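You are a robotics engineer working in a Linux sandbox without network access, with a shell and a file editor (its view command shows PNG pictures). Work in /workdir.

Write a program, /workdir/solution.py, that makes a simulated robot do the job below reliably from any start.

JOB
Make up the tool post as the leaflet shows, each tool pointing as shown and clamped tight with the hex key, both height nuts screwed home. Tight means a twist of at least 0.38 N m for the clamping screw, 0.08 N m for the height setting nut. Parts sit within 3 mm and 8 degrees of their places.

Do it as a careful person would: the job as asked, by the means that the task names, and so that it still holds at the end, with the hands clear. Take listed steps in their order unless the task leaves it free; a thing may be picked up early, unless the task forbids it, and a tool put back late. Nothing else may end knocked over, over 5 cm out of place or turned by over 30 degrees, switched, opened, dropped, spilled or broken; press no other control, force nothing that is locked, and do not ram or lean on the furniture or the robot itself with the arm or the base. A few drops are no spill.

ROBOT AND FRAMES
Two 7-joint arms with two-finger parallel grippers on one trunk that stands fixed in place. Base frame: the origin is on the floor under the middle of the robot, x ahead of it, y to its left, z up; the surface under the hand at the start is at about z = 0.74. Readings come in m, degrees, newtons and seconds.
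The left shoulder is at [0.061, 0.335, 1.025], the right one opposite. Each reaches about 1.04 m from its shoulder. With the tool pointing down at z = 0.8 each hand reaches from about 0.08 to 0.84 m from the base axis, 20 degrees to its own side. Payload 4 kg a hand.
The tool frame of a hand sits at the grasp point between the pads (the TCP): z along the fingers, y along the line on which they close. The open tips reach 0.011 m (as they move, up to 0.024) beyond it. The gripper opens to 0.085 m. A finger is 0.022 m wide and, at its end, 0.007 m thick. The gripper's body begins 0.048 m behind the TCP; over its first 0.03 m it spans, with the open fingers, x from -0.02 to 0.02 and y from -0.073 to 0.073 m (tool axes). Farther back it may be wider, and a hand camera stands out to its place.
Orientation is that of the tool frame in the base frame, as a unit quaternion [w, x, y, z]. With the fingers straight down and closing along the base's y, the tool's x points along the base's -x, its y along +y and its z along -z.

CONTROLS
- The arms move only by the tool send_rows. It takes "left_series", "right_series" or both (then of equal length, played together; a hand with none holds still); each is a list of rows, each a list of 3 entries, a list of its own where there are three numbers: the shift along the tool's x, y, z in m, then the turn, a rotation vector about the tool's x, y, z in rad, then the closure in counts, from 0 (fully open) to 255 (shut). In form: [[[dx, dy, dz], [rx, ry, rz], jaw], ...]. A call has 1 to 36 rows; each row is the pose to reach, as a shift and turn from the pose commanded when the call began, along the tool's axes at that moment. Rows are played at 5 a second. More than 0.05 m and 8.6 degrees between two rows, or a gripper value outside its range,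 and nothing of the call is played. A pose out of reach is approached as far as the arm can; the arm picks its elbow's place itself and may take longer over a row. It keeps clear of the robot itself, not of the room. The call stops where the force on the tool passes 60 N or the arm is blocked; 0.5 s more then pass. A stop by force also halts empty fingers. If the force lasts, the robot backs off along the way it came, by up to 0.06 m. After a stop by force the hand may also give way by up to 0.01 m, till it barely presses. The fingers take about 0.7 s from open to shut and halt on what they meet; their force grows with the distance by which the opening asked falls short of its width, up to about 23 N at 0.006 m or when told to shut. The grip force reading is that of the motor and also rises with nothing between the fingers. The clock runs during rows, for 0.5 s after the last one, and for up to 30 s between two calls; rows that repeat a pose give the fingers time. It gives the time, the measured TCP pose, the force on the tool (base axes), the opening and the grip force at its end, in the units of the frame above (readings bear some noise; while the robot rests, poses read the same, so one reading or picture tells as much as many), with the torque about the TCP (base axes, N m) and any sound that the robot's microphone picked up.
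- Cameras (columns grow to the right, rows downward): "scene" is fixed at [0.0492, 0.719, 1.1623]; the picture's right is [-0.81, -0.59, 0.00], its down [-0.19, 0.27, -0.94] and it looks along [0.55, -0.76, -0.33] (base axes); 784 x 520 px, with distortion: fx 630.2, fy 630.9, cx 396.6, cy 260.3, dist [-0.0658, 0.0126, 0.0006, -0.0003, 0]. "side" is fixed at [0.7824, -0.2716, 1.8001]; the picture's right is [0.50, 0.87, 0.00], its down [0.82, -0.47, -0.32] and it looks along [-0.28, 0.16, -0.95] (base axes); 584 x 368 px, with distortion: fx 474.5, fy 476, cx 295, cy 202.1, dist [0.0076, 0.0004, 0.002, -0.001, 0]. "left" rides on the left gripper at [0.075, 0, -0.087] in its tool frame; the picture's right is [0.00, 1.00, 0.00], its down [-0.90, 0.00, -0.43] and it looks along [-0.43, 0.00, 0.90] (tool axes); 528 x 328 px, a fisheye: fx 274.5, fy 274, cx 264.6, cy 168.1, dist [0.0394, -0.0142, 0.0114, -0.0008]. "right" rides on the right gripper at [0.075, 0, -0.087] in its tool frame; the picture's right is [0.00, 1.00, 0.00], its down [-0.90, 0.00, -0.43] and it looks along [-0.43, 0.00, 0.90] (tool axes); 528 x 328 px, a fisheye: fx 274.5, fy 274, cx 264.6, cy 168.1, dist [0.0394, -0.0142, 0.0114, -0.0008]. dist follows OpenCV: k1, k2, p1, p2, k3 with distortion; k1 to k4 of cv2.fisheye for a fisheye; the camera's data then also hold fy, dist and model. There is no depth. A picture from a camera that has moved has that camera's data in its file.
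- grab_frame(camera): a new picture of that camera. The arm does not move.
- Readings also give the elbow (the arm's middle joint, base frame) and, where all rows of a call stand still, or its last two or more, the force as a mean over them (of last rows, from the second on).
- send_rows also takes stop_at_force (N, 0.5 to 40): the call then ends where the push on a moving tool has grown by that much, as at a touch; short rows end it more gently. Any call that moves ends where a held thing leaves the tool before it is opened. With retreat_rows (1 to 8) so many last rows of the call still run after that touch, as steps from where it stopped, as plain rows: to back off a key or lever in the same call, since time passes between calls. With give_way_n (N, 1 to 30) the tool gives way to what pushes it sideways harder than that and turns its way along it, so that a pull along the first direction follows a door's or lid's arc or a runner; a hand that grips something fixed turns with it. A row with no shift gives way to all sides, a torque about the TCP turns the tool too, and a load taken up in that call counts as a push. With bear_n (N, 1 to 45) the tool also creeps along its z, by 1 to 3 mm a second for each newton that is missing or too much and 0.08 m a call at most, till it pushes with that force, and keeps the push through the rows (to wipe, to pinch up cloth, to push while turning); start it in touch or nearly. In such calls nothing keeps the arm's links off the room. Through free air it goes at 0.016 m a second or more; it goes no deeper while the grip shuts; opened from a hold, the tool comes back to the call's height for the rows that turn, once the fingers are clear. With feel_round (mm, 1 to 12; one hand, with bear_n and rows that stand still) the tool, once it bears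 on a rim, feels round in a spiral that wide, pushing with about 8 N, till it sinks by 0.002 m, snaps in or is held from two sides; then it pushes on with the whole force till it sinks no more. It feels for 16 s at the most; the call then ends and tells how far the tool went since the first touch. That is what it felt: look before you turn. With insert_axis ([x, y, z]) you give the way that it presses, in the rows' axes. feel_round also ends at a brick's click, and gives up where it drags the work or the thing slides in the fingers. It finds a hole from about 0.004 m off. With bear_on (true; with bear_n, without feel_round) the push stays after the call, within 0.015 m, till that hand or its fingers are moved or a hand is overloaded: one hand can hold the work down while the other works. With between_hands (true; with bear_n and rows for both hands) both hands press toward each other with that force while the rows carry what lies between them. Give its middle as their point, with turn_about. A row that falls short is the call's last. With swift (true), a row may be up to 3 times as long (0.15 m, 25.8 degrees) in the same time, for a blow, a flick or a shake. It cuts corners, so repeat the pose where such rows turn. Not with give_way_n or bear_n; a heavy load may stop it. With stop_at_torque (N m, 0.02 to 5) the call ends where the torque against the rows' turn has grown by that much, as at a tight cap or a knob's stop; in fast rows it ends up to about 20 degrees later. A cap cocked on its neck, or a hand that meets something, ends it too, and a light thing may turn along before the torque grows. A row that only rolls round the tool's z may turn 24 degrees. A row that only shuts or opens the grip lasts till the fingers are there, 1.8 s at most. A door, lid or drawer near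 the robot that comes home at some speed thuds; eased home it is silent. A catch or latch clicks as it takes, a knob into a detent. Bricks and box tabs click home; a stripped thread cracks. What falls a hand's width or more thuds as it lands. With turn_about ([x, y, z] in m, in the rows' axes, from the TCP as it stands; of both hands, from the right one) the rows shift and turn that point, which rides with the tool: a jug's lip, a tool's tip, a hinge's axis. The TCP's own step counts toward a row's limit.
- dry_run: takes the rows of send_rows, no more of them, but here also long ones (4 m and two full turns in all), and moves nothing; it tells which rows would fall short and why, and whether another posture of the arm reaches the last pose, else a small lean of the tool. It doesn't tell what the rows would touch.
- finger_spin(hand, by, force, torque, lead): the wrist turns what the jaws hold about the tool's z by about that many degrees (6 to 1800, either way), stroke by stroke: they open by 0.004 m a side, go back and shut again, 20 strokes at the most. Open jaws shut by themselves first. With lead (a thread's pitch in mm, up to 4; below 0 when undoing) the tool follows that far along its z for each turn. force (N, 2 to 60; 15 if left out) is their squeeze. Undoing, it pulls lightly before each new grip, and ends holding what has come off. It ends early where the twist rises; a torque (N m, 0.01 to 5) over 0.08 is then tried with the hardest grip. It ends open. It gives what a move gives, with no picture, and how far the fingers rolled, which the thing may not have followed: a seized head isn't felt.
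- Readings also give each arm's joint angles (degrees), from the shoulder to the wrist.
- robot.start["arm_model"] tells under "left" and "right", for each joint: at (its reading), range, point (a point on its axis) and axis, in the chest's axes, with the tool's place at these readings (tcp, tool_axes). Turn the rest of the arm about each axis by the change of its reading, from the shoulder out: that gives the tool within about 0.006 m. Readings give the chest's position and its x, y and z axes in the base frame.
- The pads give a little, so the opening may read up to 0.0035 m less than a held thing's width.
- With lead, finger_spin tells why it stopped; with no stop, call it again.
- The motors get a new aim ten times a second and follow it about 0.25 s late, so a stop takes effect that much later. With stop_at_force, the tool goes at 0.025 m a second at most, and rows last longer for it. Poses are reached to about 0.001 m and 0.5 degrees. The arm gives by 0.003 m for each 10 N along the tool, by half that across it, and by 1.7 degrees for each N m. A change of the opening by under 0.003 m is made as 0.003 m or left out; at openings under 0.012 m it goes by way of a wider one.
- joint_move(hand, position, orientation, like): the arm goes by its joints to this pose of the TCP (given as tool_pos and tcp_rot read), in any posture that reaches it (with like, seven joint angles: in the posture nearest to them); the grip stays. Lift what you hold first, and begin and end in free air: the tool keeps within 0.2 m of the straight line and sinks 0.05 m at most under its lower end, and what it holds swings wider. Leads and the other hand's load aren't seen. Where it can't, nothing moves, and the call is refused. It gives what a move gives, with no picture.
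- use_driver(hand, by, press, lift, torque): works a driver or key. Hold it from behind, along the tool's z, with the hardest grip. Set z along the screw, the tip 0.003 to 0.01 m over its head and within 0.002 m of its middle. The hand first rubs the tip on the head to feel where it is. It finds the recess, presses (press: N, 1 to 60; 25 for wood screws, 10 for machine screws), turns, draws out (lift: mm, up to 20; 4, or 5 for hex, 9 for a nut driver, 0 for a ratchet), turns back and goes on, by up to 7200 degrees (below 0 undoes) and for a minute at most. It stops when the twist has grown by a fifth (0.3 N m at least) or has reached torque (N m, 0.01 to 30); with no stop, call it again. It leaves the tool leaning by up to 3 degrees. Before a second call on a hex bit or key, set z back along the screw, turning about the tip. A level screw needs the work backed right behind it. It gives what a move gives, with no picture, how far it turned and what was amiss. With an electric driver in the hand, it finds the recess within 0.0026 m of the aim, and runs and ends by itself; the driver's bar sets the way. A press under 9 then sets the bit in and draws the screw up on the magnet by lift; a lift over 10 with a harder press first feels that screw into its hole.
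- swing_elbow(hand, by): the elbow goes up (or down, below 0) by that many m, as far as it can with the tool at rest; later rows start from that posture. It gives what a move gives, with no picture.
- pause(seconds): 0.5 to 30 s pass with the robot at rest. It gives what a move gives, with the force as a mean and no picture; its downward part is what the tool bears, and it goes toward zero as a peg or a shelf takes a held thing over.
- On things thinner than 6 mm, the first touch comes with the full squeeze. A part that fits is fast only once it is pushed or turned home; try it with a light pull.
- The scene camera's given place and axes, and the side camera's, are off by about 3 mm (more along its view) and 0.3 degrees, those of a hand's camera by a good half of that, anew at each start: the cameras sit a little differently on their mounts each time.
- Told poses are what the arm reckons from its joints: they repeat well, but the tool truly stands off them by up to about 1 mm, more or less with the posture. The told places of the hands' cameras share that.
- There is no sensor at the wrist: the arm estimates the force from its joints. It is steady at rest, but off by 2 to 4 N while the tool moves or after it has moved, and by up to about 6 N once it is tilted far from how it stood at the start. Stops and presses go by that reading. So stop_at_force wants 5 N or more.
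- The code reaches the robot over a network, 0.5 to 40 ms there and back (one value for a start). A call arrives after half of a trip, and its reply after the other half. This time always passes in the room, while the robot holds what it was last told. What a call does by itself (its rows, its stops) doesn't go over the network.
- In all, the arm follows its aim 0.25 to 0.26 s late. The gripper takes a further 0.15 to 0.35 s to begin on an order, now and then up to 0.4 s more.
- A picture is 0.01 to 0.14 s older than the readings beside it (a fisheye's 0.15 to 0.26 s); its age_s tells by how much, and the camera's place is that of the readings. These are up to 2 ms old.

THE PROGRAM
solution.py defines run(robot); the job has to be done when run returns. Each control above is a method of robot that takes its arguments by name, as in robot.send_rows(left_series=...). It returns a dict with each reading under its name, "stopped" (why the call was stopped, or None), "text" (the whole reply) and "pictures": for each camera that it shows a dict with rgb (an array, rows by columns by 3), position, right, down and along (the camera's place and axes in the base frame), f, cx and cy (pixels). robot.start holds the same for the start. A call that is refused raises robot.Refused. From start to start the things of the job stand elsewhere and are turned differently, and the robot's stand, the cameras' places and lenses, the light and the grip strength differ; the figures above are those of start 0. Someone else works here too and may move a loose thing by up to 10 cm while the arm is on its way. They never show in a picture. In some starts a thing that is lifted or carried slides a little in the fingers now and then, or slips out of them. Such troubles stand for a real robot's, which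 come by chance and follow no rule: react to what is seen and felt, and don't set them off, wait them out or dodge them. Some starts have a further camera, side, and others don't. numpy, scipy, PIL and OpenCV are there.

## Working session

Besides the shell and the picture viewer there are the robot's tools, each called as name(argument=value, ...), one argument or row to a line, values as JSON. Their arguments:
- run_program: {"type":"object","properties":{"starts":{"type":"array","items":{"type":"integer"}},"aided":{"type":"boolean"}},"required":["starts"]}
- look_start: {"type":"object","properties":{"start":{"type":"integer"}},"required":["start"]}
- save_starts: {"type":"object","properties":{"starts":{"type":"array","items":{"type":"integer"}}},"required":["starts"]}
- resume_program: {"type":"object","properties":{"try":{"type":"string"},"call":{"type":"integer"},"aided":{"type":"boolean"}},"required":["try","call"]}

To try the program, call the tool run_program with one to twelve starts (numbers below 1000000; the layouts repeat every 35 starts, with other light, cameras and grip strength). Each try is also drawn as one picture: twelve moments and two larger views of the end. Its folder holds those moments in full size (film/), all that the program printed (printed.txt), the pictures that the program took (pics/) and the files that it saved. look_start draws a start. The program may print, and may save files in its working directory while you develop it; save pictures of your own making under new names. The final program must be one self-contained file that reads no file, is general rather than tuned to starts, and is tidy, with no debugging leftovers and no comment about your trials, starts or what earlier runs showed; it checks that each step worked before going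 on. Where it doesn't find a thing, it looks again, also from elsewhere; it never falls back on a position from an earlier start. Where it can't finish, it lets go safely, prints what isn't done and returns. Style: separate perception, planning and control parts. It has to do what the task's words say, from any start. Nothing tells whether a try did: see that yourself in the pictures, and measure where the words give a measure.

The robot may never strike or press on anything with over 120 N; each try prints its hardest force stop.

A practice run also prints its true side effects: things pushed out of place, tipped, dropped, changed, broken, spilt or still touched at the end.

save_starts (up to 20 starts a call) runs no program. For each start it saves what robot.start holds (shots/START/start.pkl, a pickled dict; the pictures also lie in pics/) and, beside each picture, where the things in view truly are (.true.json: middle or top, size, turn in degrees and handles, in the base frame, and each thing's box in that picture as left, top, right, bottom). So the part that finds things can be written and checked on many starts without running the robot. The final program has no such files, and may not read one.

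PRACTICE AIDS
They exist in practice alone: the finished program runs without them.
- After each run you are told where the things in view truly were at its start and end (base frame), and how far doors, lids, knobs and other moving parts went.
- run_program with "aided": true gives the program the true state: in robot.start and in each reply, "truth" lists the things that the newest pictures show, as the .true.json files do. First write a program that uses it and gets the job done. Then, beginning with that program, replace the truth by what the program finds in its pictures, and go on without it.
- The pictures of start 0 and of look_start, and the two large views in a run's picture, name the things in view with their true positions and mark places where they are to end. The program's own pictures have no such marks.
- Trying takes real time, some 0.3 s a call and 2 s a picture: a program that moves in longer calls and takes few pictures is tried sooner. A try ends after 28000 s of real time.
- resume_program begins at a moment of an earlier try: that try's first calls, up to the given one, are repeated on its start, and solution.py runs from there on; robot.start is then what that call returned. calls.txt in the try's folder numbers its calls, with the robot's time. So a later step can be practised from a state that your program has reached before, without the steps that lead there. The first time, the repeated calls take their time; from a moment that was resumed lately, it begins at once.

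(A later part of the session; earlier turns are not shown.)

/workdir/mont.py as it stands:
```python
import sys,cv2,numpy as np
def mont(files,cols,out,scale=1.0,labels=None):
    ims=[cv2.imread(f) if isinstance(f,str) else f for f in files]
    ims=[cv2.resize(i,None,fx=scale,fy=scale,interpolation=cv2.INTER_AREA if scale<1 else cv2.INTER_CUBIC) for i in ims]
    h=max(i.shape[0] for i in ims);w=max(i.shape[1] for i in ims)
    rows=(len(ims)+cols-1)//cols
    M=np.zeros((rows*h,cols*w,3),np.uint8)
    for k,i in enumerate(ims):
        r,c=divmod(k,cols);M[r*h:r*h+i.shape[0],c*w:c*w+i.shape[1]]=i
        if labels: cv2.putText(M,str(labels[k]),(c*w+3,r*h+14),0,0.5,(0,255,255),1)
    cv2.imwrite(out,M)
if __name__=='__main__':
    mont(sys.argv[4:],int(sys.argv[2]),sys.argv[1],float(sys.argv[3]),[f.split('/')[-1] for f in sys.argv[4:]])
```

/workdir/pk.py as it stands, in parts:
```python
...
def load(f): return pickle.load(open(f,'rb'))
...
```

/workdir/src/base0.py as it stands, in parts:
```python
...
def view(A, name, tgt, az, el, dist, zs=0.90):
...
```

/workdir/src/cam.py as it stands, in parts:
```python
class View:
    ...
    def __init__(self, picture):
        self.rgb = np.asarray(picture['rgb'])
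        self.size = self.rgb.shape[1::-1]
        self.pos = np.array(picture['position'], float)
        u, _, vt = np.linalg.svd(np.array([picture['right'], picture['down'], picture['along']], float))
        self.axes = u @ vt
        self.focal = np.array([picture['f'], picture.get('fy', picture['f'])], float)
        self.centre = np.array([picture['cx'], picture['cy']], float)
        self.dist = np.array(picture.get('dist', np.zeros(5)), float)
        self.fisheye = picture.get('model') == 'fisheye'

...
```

View /workdir/v/a.png

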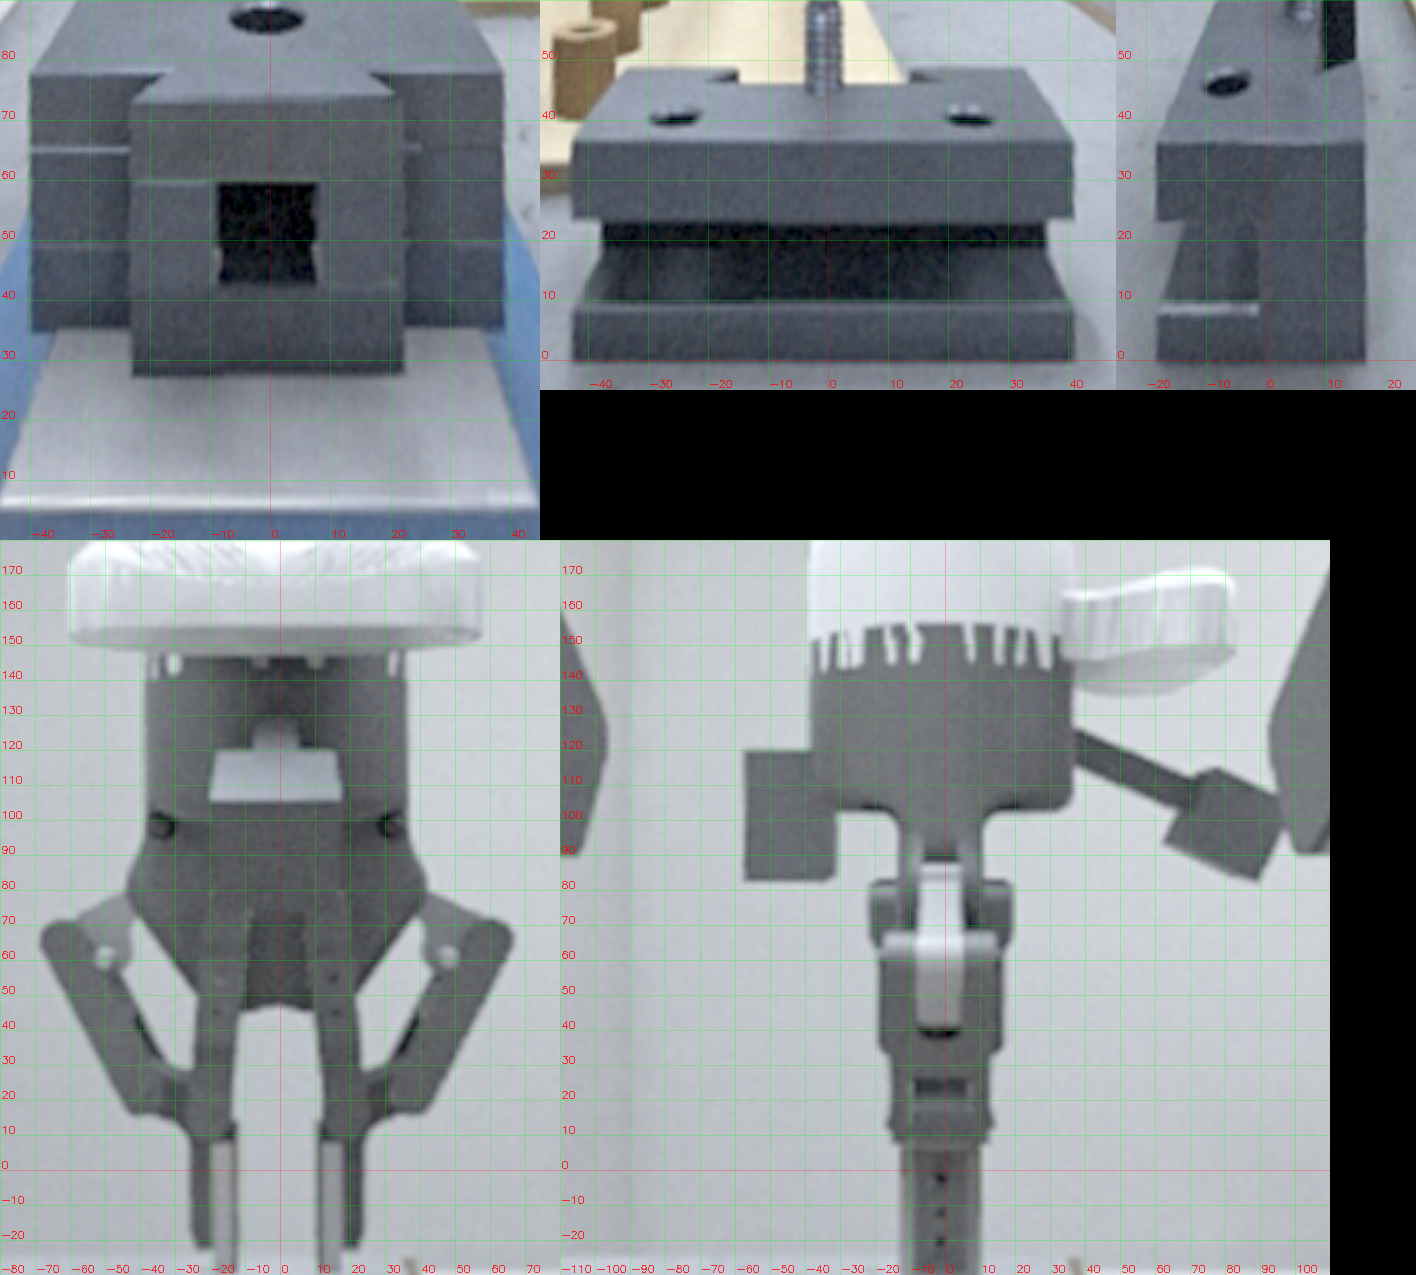

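```bash
cd /workdir; cat > src/00_head.py <<'E'
"""Make up the quick-change tool post as its leaflet shows.

Sections: geometry, shapes of the things, perception, planning, control, and the job itself.
Lengths are in metres (the shape tables in millimetres), angles in degrees, poses are 4 x 4 matrices.
"""
import itertools
import math

import cv2
import numpy as np
from scipy import ndimage
from scipy.spatial import ConvexHull
from scipy.spatial.transform import Rotation

# ======================================================================================================
# Geometry
# ======================================================================================================

MM = 0.001
X, Y, Z = np.eye(3)


def unit(v):
    v = np.asarray(v, float)
    return v / (np.linalg.norm(v, axis=-1, keepdims=True) + 1e-12)


def spin(vector):
    """Rotation matrix of a rotation vector in radians."""
    return cv2.Rodrigues(np.array(vector, float))[0]


def rotvec(matrix):
    return Rotation.from_matrix(matrix).as_rotvec()


def rot(axis, degrees):
    return spin(unit(axis) * math.radians(degrees))


def swing(a, b):
    """Rotation vector of the shortest turn from direction a to direction b."""
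    c = np.cross(a, b)
    return unit(c) * math.atan2(np.linalg.norm(c), np.dot(a, b))


def angle(a, b):
    return math.degrees(math.acos(np.clip(unit(a) @ unit(b), -1, 1)))


def wrap(degrees):
    return (degrees + 180) % 360 - 180


def pose(position=(0, 0, 0), rotation=np.eye(3)):
    T = np.eye(4)
    T[:3, :3], T[:3, 3] = rotation, position
    return T


def inverse(T):
    return pose(-T[:3, :3].T @ T[:3, 3], T[:3, :3].T)


def apply(T, points):
    return np.asarray(points, float) @ T[:3, :3].T + T[:3, 3]


def shifted(T, shift):
    return pose(T[:3, 3] + shift, T[:3, :3])


def turned(T, rotation, about):
    """The pose T after a turn about a fixed point."""
    return pose(about + rotation @ (T[:3, 3] - about), rotation @ T[:3, :3])


def frame(z, y):
    """Rotation with the given z axis and a y axis as near to y as can be."""
    z = unit(z)
    x = unit(np.cross(y, z))
    return np.c_[x, np.cross(z, x), z]


def heading(v):
    return math.degrees(math.atan2(v[1], v[0]))


def level(degrees):
    return rot(Z, degrees) @ X


E
cat > src/10_solids.py <<'E'
# ======================================================================================================
# Shapes
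# ======================================================================================================

class Solid:
    """A convex piece, given by its corners in millimetres."""

    def __init__(self, corners):
        self.corners = np.array(corners, float) * MM
        self.hull = ConvexHull(self.corners)
        _, first = np.unique(np.round(self.hull.equations, 5) + 0.0, axis=0, return_index=True)
        self.planes = self.hull.equations[first]

    def depth(self, points):
        """Signed distance, positive outside (a lower bound near the corners)."""
        return (points @ self.planes[:, :3].T + self.planes[:, 3]).max(-1)

    def edges(self, step):
        """Points on the edges, with their tangents."""
        points, tangents = [], []
        for i, corners in enumerate(self.hull.simplices):
            for k, j in enumerate(self.hull.neighbors[i]):
                if j > i and self.hull.equations[i, :3] @ self.hull.equations[j, :3] < 0.999:
                    a, b = self.corners[np.delete(corners, k)]
                    n = max(1, round(np.linalg.norm(b - a) / step))
                    points.append(a + np.outer((np.arange(n) + 0.5) / n, b - a))
                    tangents.append(np.tile(unit(b - a), (n, 1)))
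        return np.vstack(points), np.vstack(tangents)

    def skin(self, step):
        """Points spread over the surface."""
        points = []
        for a, b, c in self.corners[self.hull.simplices]:
            n = math.ceil(max(np.linalg.norm(b - a), np.linalg.norm(c - a), np.linalg.norm(c - b)) / step * 1.5)
            i, j = np.nonzero(np.add.outer(np.arange(n + 1), np.arange(n + 1)) <= n)
            points.append(a + np.outer(i / n, b - a) + np.outer(j / n, c - a))
        return np.vstack([self.corners, thin(np.vstack(points), step)])


class Round(Solid):
    """An upright cylinder."""

    def __init__(self, diameter, z0, z1, x=0.0, y=0.0):
        super().__init__([(*p, z) for p in polygon(16, diameter, x, y) for z in (z0, z1)])
        self.middle, self.radius, self.ends = np.array([x, y, 0]) * MM, diameter / 2 * MM, (z0 * MM, z1 * MM)

    def depth(self, points):
        radial = np.linalg.norm(points[..., :2] - self.middle[:2], axis=-1) - self.radius
        return np.maximum(radial, np.maximum(self.ends[0] - points[..., 2], points[..., 2] - self.ends[1]))

    def edges(self, step):
        n = max(12, round(2 * math.pi * self.radius / step))
        out = np.array([level(360 * k / n) for k in range(n)])
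        return (np.vstack([self.middle + out * self.radius + z * Z for z in self.ends]),
                np.tile(np.cross(Z, out), (2, 1)))

    def outline(self, eye, step):
        """Points on the two lines where the wall turns away from the eye."""
        to_eye = (eye - self.middle)[:2]
        reach = np.linalg.norm(to_eye)
        if reach < 1.5 * self.radius:
            return np.zeros((0, 3))
        n = max(1, round((self.ends[1] - self.ends[0]) / step))
        heights = self.ends[0] + (np.arange(n) + 0.5) / n * (self.ends[1] - self.ends[0])
        a = math.atan2(to_eye[1], to_eye[0]) + np.array([[-1], [1]]) * math.acos(self.radius / reach)
        return self.middle + np.stack(np.broadcast_arrays(self.radius * np.cos(a), self.radius * np.sin(a), heights),
                                      -1).reshape(-1, 3)


def thin(points, step):
    return points[np.unique(np.floor(points / step + 0.37).astype(int), axis=0, return_index=True)[1]]


def polygon(n, diameter, x=0.0, y=0.0):
    return [(x + diameter / 2 * math.cos(2 * math.pi * k / n), y + diameter / 2 * math.sin(2 * math.pi * k / n))
            for k in range(n)]


def prism(outline, z0, z1):
    return Solid([(x, y, z) for x, y in outline for z in (z0, z1)])


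def box(x0, x1, y0, y1, z0, z1):
    return Solid(list(itertools.product((x0, x1), (y0, y1), (z0, z1))))


def hexagon(across_flats, z0, z1):
    return prism(polygon(6, across_flats / math.cos(math.pi / 6)), z0, z1)


class Shape:
    """A thing made of convex pieces, less some holes, with the edges that a camera may see of it."""

    def __init__(self, name, solids, holes=(), step=1.5, skin_step=3.0):
        self.name, self.solids, self.holes, self.step = name, solids, holes, step * MM
        self.planes = np.zeros((len(solids), max(len(s.planes) for s in solids), 4))
        for i, s in enumerate(solids):
            self.planes[i] = np.resize(s.planes, self.planes.shape[1:])
        self.corners = np.vstack([s.corners for s in solids])
        self.middle = (self.corners.min(0) + self.corners.max(0)) / 2
        self.radius = np.linalg.norm(self.corners - self.middle, axis=1).max()
        points, tangents = (np.vstack(v) for v in zip(*[s.edges(self.step) for s in [*solids, *holes]]))
        keep = np.flatnonzero(self._creased(points, tangents))
        keep = keep[np.unique(np.round(points[keep] / (0.6 * self.step)), axis=0, return_index=True)[1]]
        self.edge_points, self.edge_tangents = points[keep], tangents[keep]
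        skin = np.vstack([s.skin(skin_step * MM) for s in solids])
        self.skin = skin[self.depth(skin) > -0.4 * MM]

    def _creased(self, points, tangents):
        """Which points lie on a real edge, and not on the seam between two pieces."""
        u = unit(np.cross(tangents, [0.31, 0.53, 0.79]))
        a = np.linspace(0, 2 * math.pi, 24, endpoint=False)[:, None, None]
        ring = points + 0.3 * MM * (np.cos(a) * u + np.sin(a) * np.cross(tangents, u))
        filled = self.depth(ring) < 0
        for hole in self.holes:
            filled &= hole.depth(ring) > 0
        share = filled.mean(0)
        return (share > 0.05) & (share < 0.95) & (abs(share - 0.5) > 0.07)

    def depth(self, points):
        return np.min([s.depth(points) for s in self.solids], 0)

    def hides(self, points, eye):
        """Which points this shape hides from the eye (all in the shape's frame)."""
        planes = self.planes[..., None]
        start = self.planes[..., :3] @ points.T + planes[:, :, 3] + 0.12 * MM
        slope = self.planes[..., :3] @ (eye - points).T
        t = -start / np.where(abs(slope) < 1e-12, 1e-12, slope)
        enter = np.where(slope < -1e-12, t, 0).max(1).clip(0)
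        leave = np.where(slope >= -1e-12, t, 1).min(1).clip(None, 1)
        return (enter < leave).any(0)

    def edges(self, eye):
        """The edge points and their tangents that the eye sees (all in the shape's frame)."""
        walls = [s.outline(eye, self.step) for s in self.solids if isinstance(s, Round)]
        points = np.vstack([self.edge_points, *walls])
        tangents = np.vstack([self.edge_tangents, np.tile(Z, (len(points) - len(self.edge_points), 1))])
        seen = ~self.hides(points, eye)
        return points[seen], tangents[seen]


E
cat > shapes_dev.py <<'E'
def mk_block(bx=41,by=42,top=75,low=29,root=17.5,lip=22.5,face=50,hy=21,hd=15,af=15,bt=83,pw=17.2,pz=52,sx=38,sy=66,bz=14,px=60,py=85):
    return Shape('block',[box(-bx,bx,-by,by,low,top),box(-sx,sx,-sy,sy,bz,low),prism([(a*(px-c),b*(py-d)) for a in(1,-1) for b in (1,-1) for c,d in((0,5),(5,0))],0,bz),hexagon(af,top,bt)]+
      [prism([(-root,s*by),(root,s*by),(lip,s*face),(-lip,s*face)],low,top) for s in(1,-1)],
      [Round(hd,top-20,top,0,s*hy) for s in(1,-1)]+[box(-pw/2,pw/2,s*30,s*face,pz-pw/2,pz+pw/2) for s in(1,-1)],step=2.5)
def mk_holder(hx=17.5,hy=42,h=37,gx=-8.5,mouth=18.5,wide=24,s0=9,s1=24,sx=0.5,stx=-4.5,std=8,sth=56,ox=8.5,oy=26,od=9):
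    return Shape('holder',[box(gx,sx,-hy,hy,0,h),box(sx,hx,-hy,hy,0,s0),box(sx,hx,-hy,hy,s1,h),Round(std,h,sth,stx)]+
      [prism([(-hx,s*mouth),(gx,s*wide),(gx,s*hy),(-hx,s*hy)],0,h) for s in(1,-1)],[Round(od,h-6,h,ox,s*oy) for s in(1,-1)],step=2)
def mk_tool(w=6,h=12,a=-54,b=44,c=54,cb=51,iw=5,ih=13):
    return Shape('tool',[box(a,b,-w,w,0,h),Solid([(b,-w,0),(b,w,0),(b,-w,h),(b,w,h),(c,0,h),(cb,0,0)]),prism([(b,-iw),(b,iw),(c,0)],h,ih)],step=2)
def mk_screw(sd=8,sl=20,hd=13,l=28,rd=6.5): return Shape('screw',[Round(sd,0,sl),Round(hd,sl,l)],[Round(rd,l-4,l)])
def mk_nut(fd=28,fh=3,nd=14,k0=19,kd=21,h=31,hd=8.5): return Shape('nut',[Round(fd,0,fh),Round(nd,fh,k0),Round(kd,k0,h)],[Round(hd,0,h)])
def mk_spindle(sd=14,sl=28,cd=22,c1=32,af=15,h=44): return Shape('spindle',[Round(sd,0,sl),Round(cd,sl,c1),hexagon(af,c1,h)])
def mk_plunger(l=10,w=8,h=16): return Shape('plunger',[box(-l,l,-w,w,0,h)])
def mk_board(bx=115,by=85,t=9,sx=-25,y0=-50,y1=5,y2=55,d0=22,d1=15,h0=39,h1=31,i0=15,i1=9,c0=35,c1=85,cy=20,cw=3,cl=10.5,ch=16,ci=6.5,cf=13,m=1):
    S=[box(-bx,bx,-by,by,0,t),Round(d0,t,h0,sx,m*y0),Round(d1,t,h1,sx,m*y1),Round(d1,t,h1,sx,m*y2)]
    for c in(c0,c1): S+=[box(c-cw,c+cw,m*cy-cl,m*cy+cl,t,cf),box(c-cw,c+cw,m*cy-cl,m*cy-ci,cf,ch),box(c-cw,c+cw,m*cy+ci,m*cy+cl,cf,ch)]
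    return Shape('board',S,[Round(i0,h0-9,h0,sx,m*y0),Round(i1,h1-9,h1,sx,m*y1),Round(i1,h1-9,h1,sx,m*y2)],step=3,skin_step=6)
def mk_rest(a=65,b=35,t=9,r0=-42,r1=42,rw=4,rl=30,h=16,ry=0): return Shape('rest',[box(-a,a,-b,b,0,t),box(r0-rw,r0+rw,ry-rl,ry+rl,t,h),box(r1-rw,r1+rw,ry-rl,ry+rl,t,h)],step=3)
E
cat > src/20_view.py <<'E'
# ======================================================================================================
# Perception
# ======================================================================================================

class Body:
    """A shape at a pose."""

    def __init__(self, shape, T):
        self.shape, self.T = shape, T

    @property
    def middle(self):
        return apply(self.T, self.shape.middle)

    def depth(self, points):
        return self.shape.depth(apply(inverse(self.T), points))

    def hides(self, points, eye):
        back = inverse(self.T)
        return self.shape.hides(apply(back, points), apply(back, eye))


class View:
    """One picture with its camera. `mount` corrects the told pose of the camera, in the camera's own frame."""

    def __init__(self, picture, mount=np.eye(4), screens=()):
        self.rgb = np.asarray(picture['rgb'])
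        self.size = np.array(self.rgb.shape[1::-1])
        self.told = pose(picture['position'], frame(picture['along'], picture['down']))
        self.T = self.told @ mount
        self.focal = np.array([picture['f'], picture.get('fy', picture['f'])], float)
        self.centre = np.array([picture['cx'], picture['cy']], float)
        self.dist = np.array(picture.get('dist', np.zeros(5)), float)
        self.fisheye = picture.get('model') == 'fisheye'
        self.screens = list(screens)
        self.smooth = cv2.GaussianBlur(self.rgb.astype(np.float32), (0, 0), 0.6)

    @property
    def eye(self):
        return self.T[:3, 3]

    def project(self, points):
        c = (np.asarray(points, float) - self.eye) @ self.T[:3, :3]
        k = self.dist
        if self.fisheye:
            r = np.hypot(c[..., 0], c[..., 1]) + 1e-12
            t = np.minimum(np.arctan2(r, c[..., 2]), 1.5)
            t2 = t * t
            xy = c[..., :2] * (t * (1 + t2 * (k[0] + t2 * (k[1] + t2 * (k[2] + t2 * k[3])))) / r)[..., None]
        else:
            depth = np.maximum(c[..., 2], 1e-3)
            x, y = np.clip(c[..., 0] / depth, -1.3, 1.3), np.clip(c[..., 1] / depth, -1.3, 1.3)
            r2 = x * x + y * y
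            g = 1 + r2 * (k[0] + r2 * (k[1] + r2 * k[4]))
            xy = np.stack([x * g + 2 * k[2] * x * y + k[3] * (r2 + 2 * x * x),
                           y * g + k[2] * (r2 + 2 * y * y) + 2 * k[3] * x * y], -1)
        return xy * self.focal + self.centre

    def linearise(self, points):
        """Pixels of the points, and their change with a move of the points (... x 2 x 3)."""
        pixels = self.project(points)
        moved = self.project(np.asarray(points)[..., None, :] + 1e-5 * np.eye(3))
        return pixels, np.swapaxes(moved - pixels[..., None, :], -1, -2) / 1e-5

    def contains(self, pixels, margin=4):
        return ((pixels > margin) & (pixels < self.size - 1 - margin)).all(-1)

    def sample(self, image, pixels):
        p = np.asarray(pixels, np.float32)
        return cv2.remap(image, p[..., 0], p[..., 1], cv2.INTER_LINEAR, borderMode=cv2.BORDER_REPLICATE)

    def hidden(self, points, others=()):
        """Which points the hand or other things hide."""
        hidden = np.zeros(len(points), bool)
        if len(points):
            rays = unit(points - self.eye)
            for body in [*self.screens, *others]:
                to_body = body.middle - self.eye
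                near = ~hidden & (np.linalg.norm(np.cross(rays, to_body), axis=1) < body.shape.radius)
                if near.any():
                    hidden[near] = body.hides(points[near], self.eye)
        return hidden


class Trace:
    """The visible edges of a body in one view, and the picture's edges found across each of their points."""

    def __init__(self, body, view, reach, others=()):
        points, tangents = body.shape.edges(apply(inverse(body.T), view.eye))
        points, tangents = apply(body.T, points), tangents @ body.T[:3, :3].T
        pixels, slopes = view.linearise(points)
        along = np.einsum('nij,nj->ni', slopes, tangents)
        length = np.linalg.norm(along, axis=1) * body.shape.step
        keep = view.contains(pixels) & (length > 0.2 * body.shape.step * np.linalg.norm(slopes[:, 0], axis=1))
        keep[keep] = ~view.hidden(points[keep], others)
        self.points, self.pixels, self.length = points[keep], pixels[keep], length[keep]
        along = unit(along[keep])
        self.normals = np.c_[-along[:, 1], along[:, 0]]
        self.slopes = np.einsum('ni,nij->nj', self.normals, slopes[keep])
        self.offsets, self.strengths = np.zeros((2, len(self.points), 3))
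        if len(self.points):
            self._search(view, along, reach)

    def _search(self, view, along, reach):
        steps = np.arange(-math.ceil(reach) - 1.5, math.ceil(reach) + 2, 0.5)
        line = self.pixels[:, None] + steps[:, None] * self.normals[:, None]
        before, at, after = (view.sample(view.smooth, line + k * along[:, None]) for k in (-1.2, 0, 1.2))
        profile = (before + at + after) / 3
        across = np.linalg.norm(profile[:, 2:] - profile[:, :-2], axis=2)
        lengthwise = np.linalg.norm(after - before, axis=2)[:, 1:-1] / 2.4
        contrast = (across - lengthwise) / np.sqrt(profile[:, 1:-1].mean(2) + 20)
        a, b, c = across[:, :-2], across[:, 1:-1], across[:, 2:]
        peaks = np.where((b >= a) & (b > c), contrast[:, 1:-1].clip(0), 0)
        places = steps[2:-2] + 0.25 * (a - c) / np.minimum(a - 2 * b + c, -1e-6)
        best = np.argsort(-peaks, axis=1)[:, :3]
        strength = np.take_along_axis(peaks, best, 1)
        self.offsets = np.take_along_axis(places, best, 1).clip(-50, 50)
        self.strengths = strength ** 2 / (strength ** 2 + 0.45 ** 2)

    def pull(self, moved, sigma):
        """For points that have moved so far across their edges: where the picture wants each, and how firmly."""
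        share = self.strengths * np.exp(-0.5 * ((self.offsets - moved[:, None]) / sigma) ** 2)
        total = share.sum(1)
        return (share * self.offsets).sum(1) / (total + 1e-9), total / (total + 0.25) * np.minimum(self.length, 3) / 3

    def match(self, sigma=0.7):
        """How well each point sits on an edge of the picture, from 0 to 1."""
        return (self.strengths * np.exp(-0.5 * (self.offsets / sigma) ** 2)).max(1)


class Freedom:
    """Up to six unknowns of a fit: a shift and a turn along the axes of the frame `where`, with their spreads."""

    def __init__(self, where, shift_mm, turn_degrees):
        self.where = where
        self.spread = np.r_[np.broadcast_to(shift_mm, 3) * MM, np.radians(np.broadcast_to(turn_degrees, 3))] + 1e-7
        self.value = np.zeros(6)

    @property
    def local(self):
        return pose(self.value[:3], spin(self.value[3:]))

    def motion(self, where=None):
        where = self.where if where is None else where
        return where @ self.local @ inverse(where)

    def slopes(self, trace, where):
        arm = trace.points - apply(where, self.value[:3])
        return np.c_[trace.slopes @ where[:3, :3], np.cross(arm, trace.slopes) @ where[:3, :3]]


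class Link:
    """A body seen in a view, with the freedoms that move the body and those that move the camera on its mount."""

    def __init__(self, body, view, body_moves=(), camera_moves=(), others=()):
        self.body, self.view, self.others = body, view, others
        self.body_moves, self.camera_moves = body_moves, camera_moves
        self.body_start, self.view_start = body.T, view.T

    def update(self):
        self.body.T, self.view.T = self.body_start, self.view_start
        for freedom in self.body_moves:
            self.body.T = freedom.motion() @ self.body.T
        for freedom in self.camera_moves:
            self.view.T = freedom.motion(self.frame_of(freedom)) @ self.view.T

    def frame_of(self, freedom):
        return self.view_start if freedom.where is None else freedom.where


EDGE_NOISE = 0.6    # pixels


def adjust(links, reaches=(5, 3, 2, 1.5)):
    """Move bodies and cameras until the edges of the shapes lie on those in the pictures. Gives the covariance."""
    freedoms = list({id(f): f for link in links for f in [*link.body_moves, *link.camera_moves]}.values())
    column = {id(f): slice(6 * i, 6 * i + 6) for i, f in enumerate(freedoms)}
    spread = np.concatenate([f.spread for f in freedoms])
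    for reach in reaches:
        traces, rows = [], []
        for link in links:
            trace = Trace(link.body, link.view, reach, link.others)
            J = np.zeros((len(trace.points), len(spread)))
            for f in link.body_moves:
                J[:, column[id(f)]] += f.slopes(trace, f.where)
            for f in link.camera_moves:
                J[:, column[id(f)]] -= f.slopes(trace, link.frame_of(f))
            traces.append(trace)
            rows.append(J * spread)
        start = np.concatenate([f.value for f in freedoms]) / spread
        step = np.zeros(len(spread))
        for sigma in np.geomspace(reach * 0.6, max(reach * 0.3, 0.6), 5):
            H, g = np.eye(len(spread)), -start
            for trace, J in zip(traces, rows):
                target, weight = trace.pull(J @ step, sigma)
                weighted = J.T * weight / max(sigma, EDGE_NOISE) ** 2
                H, g = H + weighted @ J, g + weighted @ target
            step = np.linalg.solve(H, g)
        for f in freedoms:
            f.value = f.value + (step * spread)[column[id(f)]]
        for link in links:
            link.update()
    return np.linalg.inv(H) * np.outer(spread, spread)


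E
cat > dev.py <<'E'
import pickle,sys,glob,json,time,inspect
from mont import mont
for f in sorted(glob.glob('/workdir/src/[0-9]*.py')): exec(compile(open(f).read(),f,'exec'))
np.set_printoptions(precision=4,suppress=True,linewidth=160)
def q2R(q): return Rotation.from_quat([q[1], q[2], q[3], q[0]]).as_matrix()
def V(f,mount=np.eye(4)): return View(pickle.load(open(f,'rb'))['pic'],mount)
def rect(v,o,ex,ey,xr,yr,ppm=6,gamma=0.6,grid=10):
    xs=np.arange(xr[0]*ppm,xr[1]*ppm)/ppm; ys=np.arange(yr[1]*ppm,yr[0]*ppm,-1)/ppm
    P=np.array(o)+xs[None,:,None]*1e-3*np.array(ex)+ys[:,None,None]*1e-3*np.array(ey)
    uv=v.project(P).astype(np.float32)
    im=cv2.remap(v.rgb[:,:,::-1].copy(),uv[...,0],uv[...,1],cv2.INTER_CUBIC)
    im=(255*(im/255.)**gamma).astype(np.uint8); g=im.copy()
    for x in range(-300,300,grid):
        if xr[0]<=x<xr[1]:
            c=int((x-xr[0])*ppm); g[:,c]=(0,0,255) if x==0 else (0,255,0); cv2.putText(im,str(x),(c+1,im.shape[0]-3),0,0.35,(0,0,255),1)
        if yr[0]<x<=yr[1]:
            c=int((yr[1]-x)*ppm); g[c]=(0,0,255) if x==0 else (0,255,0); cv2.putText(im,str(x),(1,c-2),0,0.35,(0,0,255),1)
    return cv2.addWeighted(im,0.75,g,0.25,0)
def overlay(v,bodies,size=400,focus=None,gamma=0.7,pad=1.25,half=None):
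    focus=bodies[0] if focus is None else focus
    uv=v.project(apply(focus.T,focus.shape.corners)); c=(uv.min(0)+uv.max(0))/2; h=half or max((uv.max(0)-uv.min(0)).max()/2*pad,20)
    s=size/2/h; M=np.array([[s,0,size/2-s*c[0]],[0,s,size/2-s*c[1]]])
    im=cv2.warpAffine(v.rgb[:,:,::-1].copy(),M,(size,size),flags=cv2.INTER_CUBIC); im=(255*(im/255.)**gamma).astype(np.uint8)
    for b in bodies:
        t=Trace(b,v,2,[o for o in bodies if o is not b]); m=t.match()
        for p,k in zip(t.pixels,m): cv2.circle(im,tuple(np.round((s*(p-c)+size/2)*16).astype(int).tolist()),16,(0,int(255*k),int(255*(1-k))),-1,cv2.LINE_AA,4)
    return im
E
cat > shapefit.py <<'E'
exec(open('dev.py').read()); exec(open('shapes_dev.py').read())
from scipy.spatial import cKDTree
def defaults(mk): return {k:v.default for k,v in inspect.signature(mk).parameters.items()}
def shapefit(mk,insts,par=None,fixed=(),iters=4,reaches=(4,2,1.5),pre=None,cam=0.3):
    "insts: list of (T,[views],shift,turn). joint fit of shape params, poses and per-view camera slack"
    par={**defaults(mk),**(par or {})}; names=[k for k in par if k not in fixed]
    Ts=[i[0] for i in insts]
    for it in range(iters):
        sh=mk(**par); pert=[mk(**{**par,k:par[k]+0.02}) for k in names]
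        H=np.eye(len(names))/4; g=np.zeros(len(names)); bodies=[]
        for n,(T,views,sf,tn) in enumerate(insts):
            b=Body(sh,Ts[n]); F=Freedom(pose(b.middle),sf,tn); bodies.append(b)
            for v in views: v.T=v.T0
            C=[Freedom(None,cam,cam/10) for v in views]
            adjust([Link(b,v,[F],[c]) for v,c in zip(views,C)],reaches if it else (8,6,4,3,2)); Ts[n]=b.T
            K=len(names); N=K+6+6*len(views); Hn=np.zeros((N,N)); gn=np.zeros(N)
            sp=np.concatenate([F.spread]+[c.spread for c in C]); Hn[K:,K:]=np.diag(1/sp**2); gn[K+6:]=-np.concatenate([c.value for c in C])/sp[6:]**2
            for j,v in enumerate(views):
                r=5 if it<1 else 3 if it<3 else 1.5
                t=Trace(b,v,r); 
                if not len(t.points): continue
                loc=apply(inverse(b.T),t.points); eye=apply(inverse(b.T),v.eye); J=np.zeros((len(loc),N))
                for k,s2 in enumerate(pert):
                    P=np.vstack([s2.edge_points]+[s.outline(eye,s2.step) for s in s2.solids if isinstance(s,Round)])
                    d,i=cKDTree(P).query(loc); D=(P[i]-loc)*(d<0.05e-3)[:,None]/0.02
                    J[:,k]=(t.slopes*(D@b.T[:3,:3].T)).sum(1)
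                J[:,K:K+6]=F.slopes(t,F.where); J[:,K+6+6*j:K+12+6*j]=-C[j].slopes(t,v.T0)
                tg,w=t.pull(np.zeros(len(loc)),r*0.5); Hn+=(J.T*w/.36)@J; gn+=(J.T*w/.36)@tg
            A=np.linalg.solve(Hn[K:,K:],Hn[K:,:K]); H+=Hn[:K,:K]-Hn[:K,K:]@A; g+=gn[:K]-A.T@gn[K:]
        d=np.linalg.solve(H,g); sd=np.sqrt(np.diag(np.linalg.inv(H)))
        for k,x in zip(names,d): par[k]+=x
    print(mk.__name__,' '.join(f'{k}={par[k]:.2f}'+(f'(±{s:.1f})' if s>0.1 else '') for k,s in zip(names,sd)))
    for b in bodies: print('   ',b.T[:3,3],round(heading(b.T[:3,0]),2),b.T[:3,2])
    return par,bodies
E
cat > t1.py <<'E'
exec(open('shapefit.py').read())
files=sorted(glob.glob('runs/006_start0/blk_*.pkl'))+['runs/005_start0/blk_%s.pkl'%n for n in('front','side','obl')]
views=[V(f) for f in files]
b=Body(mk_block(),pose([0.655,-0.02,0.74]))
for rnd in range(2):
    for v in views: v.T=v.told
    F=Freedom(pose(b.middle),[3,3,0.5],[0,0,2]); M=Freedom(None,2,0.2); C=[Freedom(None,0.4,0.04) for v in views]
    adjust([Link(b,v,[F],[M,c]) for v,c in zip(views,C)],(8,6,4,3,2,1.5))
    print(b.T[:3,3],M.value*1000); print(np.array([c.value for c in C]).std(0)*1000)
    for v in views: v.T0=v.told@M.local
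    par,(b,)=shapefit(mk_block,[(b.T,views,[3,3,0.5],[0,0,2])],par if rnd else None,iters=6)
pickle.dump(M.local,open('mountL0.pkl','wb'))
mont([overlay(v,[b],600,pad=0.8) for v in [views[i] for i in (1,3,4,6,7,9)]],3,'v/a.png')
E
time python3 t1.py
```

```text
[ 0.6551 -0.0196  0.74  ] [-0.2121  2.4337  0.5033  7.7695 -1.7175  7.5458]
[0.2019 0.3315 0.4066 0.8158 0.7517 0.4806]
mk_block bx=41.75 by=41.72 top=75.44 low=29.42 root=16.39 lip=22.46 face=50.66 hy=20.87 hd=14.81 af=14.71 bt=82.74(±0.1) pw=16.45(±0.1) pz=53.77(±0.1) sx=37.59 sy=69.50 bz=13.69 px=59.85 py=84.73
    [ 0.655  -0.0196  0.7398] -0.25 [ 0. -0.  1.]
[ 0.6551 -0.0196  0.7399] [-0.1162  1.4093  0.297   1.3771 -1.7915  6.078 ]
[0.2231 0.3121 0.2391 1.162  0.4452 0.3654]
mk_block bx=41.80 by=41.75 top=75.23 low=29.21 root=16.32 lip=22.46 face=50.74 hy=20.97 hd=14.91 af=14.80 bt=82.39(±0.1) pw=16.44(±0.1) pz=53.38(±0.1) sx=37.55 sy=69.53 bz=13.60 px=59.79 py=84.71
    [ 0.655  -0.0196  0.7401] -0.18 [ 0. -0.  1.]
real	0m58.700s
user	1m5.646s
sys	0m1.342s
```

View /workdir/v/a.png

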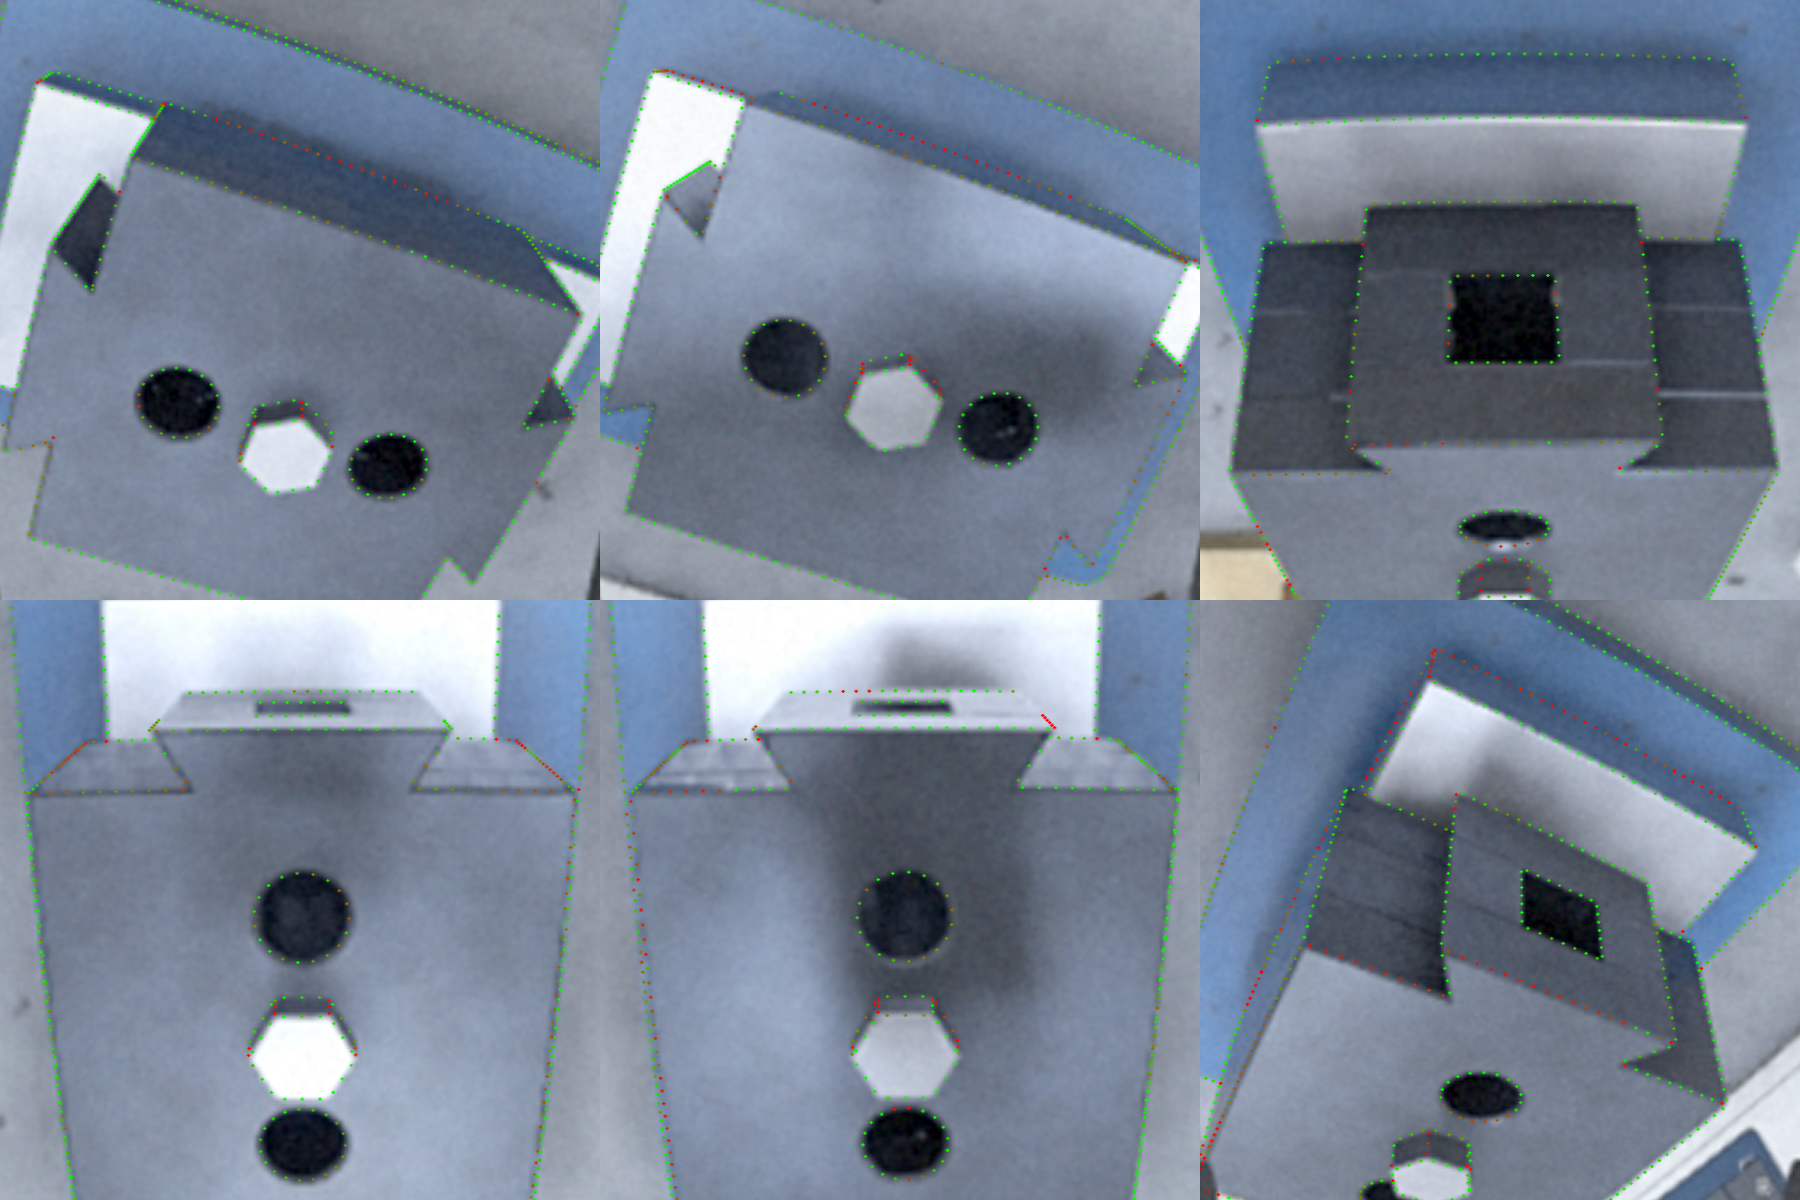

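```bash
cd /workdir; cat > t2.py <<'E'
exec(open('shapefit.py').read())
ML=pickle.load(open('mountL0.pkl','rb'))
def vs(names,M=ML):
    out=[]
    for n in names.split():
        f=[f for f in (f'runs/006_start0/{n}.pkl',f'runs/005_start0/{n}.pkl',f'runs/004_start0/{n}.pkl') if glob.glob(f)][0]
        v=V(f,M); v.T0=v.T; out.append(v)
    return out
ims=[]
v=vs('hold_a hold_b holder_top holder_a holder_b holder_c')
par,(b,)=shapefit(mk_holder,[(pose([0.521,0.354,0.74],rot(Z,85)),v,[2,2,.3],[0,0,2])],iters=6,fixed=('hx','hy'))
ims+=[overlay(x,[b]) for x in v[:3]]
v=vs('tool_a tool_b tool_c')
par,(b,)=shapefit(mk_tool,[(pose([0.676,0.309,0.749],rot(Z,65)),v,[2,2,.3],[0,0,2])],iters=6,fixed=('a',))
ims+=[overlay(x,[b]) for x in v[:2]]
v=vs('board_a board_b screw_a tool_a tool_b tool_c')
par,(b,)=shapefit(mk_board,[(pose([0.605,0.225,0.74]),v,[2,2,.3],[0,0,2])],dict(c0=35,c1=90,cy=25),iters=6,fixed=('m',))
ims+=[rect(v[0],[0.605,0.225,0.755],X,Y,(0,100),(-20,80),4)]
v2=vs('screw_a tool_a tool_b tool_c board_a board_b')
best=None
for yaw in range(0,360,20):
    R=rot(Z,yaw)@rot(Y,81); s=Body(mk_screw(),pose(np.array([0.612,0.281,0.754])-R@Z*0.014,R))
    adjust([Link(s,x,[F]) for F in [Freedom(pose(s.middle),2,10)] for x in v2])
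    m=np.mean(np.concatenate([Trace(s,x,2).match() for x in v2]))
    if best is None or m>best[0]: best=(m,s)
par,(b,b2)=shapefit(mk_screw,[(best[1].T,v2,2,5),(pose([0.58,0.23,0.751]),vs('board_a board_b screw_a'),2,0)],iters=5)
ims+=[overlay(x,[b]) for x in v2[:1]]
v=vs('nut_obl sp_top sp_obl nut_a sp_a',np.eye(4))
par,(b,)=shapefit(mk_nut,[(pose([0.485,-0.386,0.74]),v,[2,2,.3],0),],iters=6,cam=1)
ims+=[overlay(x,[b]) for x in (v[0],v[3])]
par,(b,)=shapefit(mk_spindle,[(pose([0.452,-0.312,0.74],rot(Z,132)),v,[2,2,.3],[0,0,30]),],iters=6,cam=1)
ims+=[overlay(x,[b]) for x in (v[2],v[4])]
v=vs('key_top key_obl')
par,(b,)=shapefit(mk_rest,[(pose([0.482,-0.057,0.74],rot(Z,-95)),v,[2,2,.3],[0,0,2])],iters=6)
R=rot(Z,-95)
ims+=[rect(v[0],b.T[:3,3]+Z*0.020,b.T[:3,0],b.T[:3,1],(-55,55),(-35,35),3.6,grid=10)]
mont(ims,4,'v/a.png')
E
time python3 t2.py
```

```text
mk_holder h=37.10 gx=-8.41 mouth=17.72 wide=23.43(±0.1) s0=8.53 s1=23.54 sx=-0.16 stx=-3.82 std=7.14 sth=56.37(±0.1) ox=8.37 oy=26.10 od=8.47
    [0.5213 0.3539 0.74  ] 84.37 [ 0. -0.  1.]
mk_tool w=5.83 h=11.06(±0.1) b=43.20(±0.2) c=52.87(±0.3) cb=52.95(±0.4) iw=4.92(±0.1) ih=12.03(±0.2)
    [0.6765 0.3092 0.7496] 64.39 [-0. -0.  1.]
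mk_board bx=114.77(±0.1) by=84.79 t=7.98(±0.1) sx=-24.98 y0=-50.14 y1=4.95 y2=55.06 d0=23.62(±0.1) d1=16.46 h0=37.45(±0.1) h1=29.96(±0.1) i0=15.57(±0.3) i1=7.55(±0.1) c0=36.47 c1=89.31(±0.1) cy=24.23 cw=2.73 cl=10.25 ch=15.61(±0.2) ci=6.64(±0.1) cf=13.59(±0.2)
    [0.605  0.2253 0.7402] -0.13 [-0.  0.  1.]
mk_screw sd=7.08 sl=20.03(±0.1) hd=12.47 l=28.04(±0.1) rd=6.75(±0.2)
    [0.601  0.2899 0.7524] -39.63 [ 0.7822 -0.6099  0.1274]
    [0.5802 0.2302 0.7501] -0.0 [-0. -0.  1.]
mk_nut fd=30.12(±0.1) fh=0.84(±0.3) nd=15.81(±0.2) k0=16.18(±0.2) kd=22.20(±0.1) h=27.69(±0.1) hd=9.29(±0.1)
    [ 0.4847 -0.3876  0.7405] 0.0 [-0.  0.  1.]
mk_spindle sd=13.85(±0.1) sl=31.08(±0.1) cd=21.87(±0.1) c1=31.60(±0.2) af=13.90 h=43.66(±0.1)
    [ 0.451  -0.3118  0.7387] 132.11 [-0.  0.  1.]
mk_rest a=64.80(±0.2) b=34.83 t=7.22(±0.2) r0=-42.32(±0.1) r1=42.33(±0.1) rw=3.94 rl=29.96(±0.1) h=14.41(±0.3) ry=0.26
    [ 0.4821 -0.0569  0.7399] -94.84 [0. 0. 1.]
real	0m33.054s
user	0m36.168s
sys	0m0.183s
```

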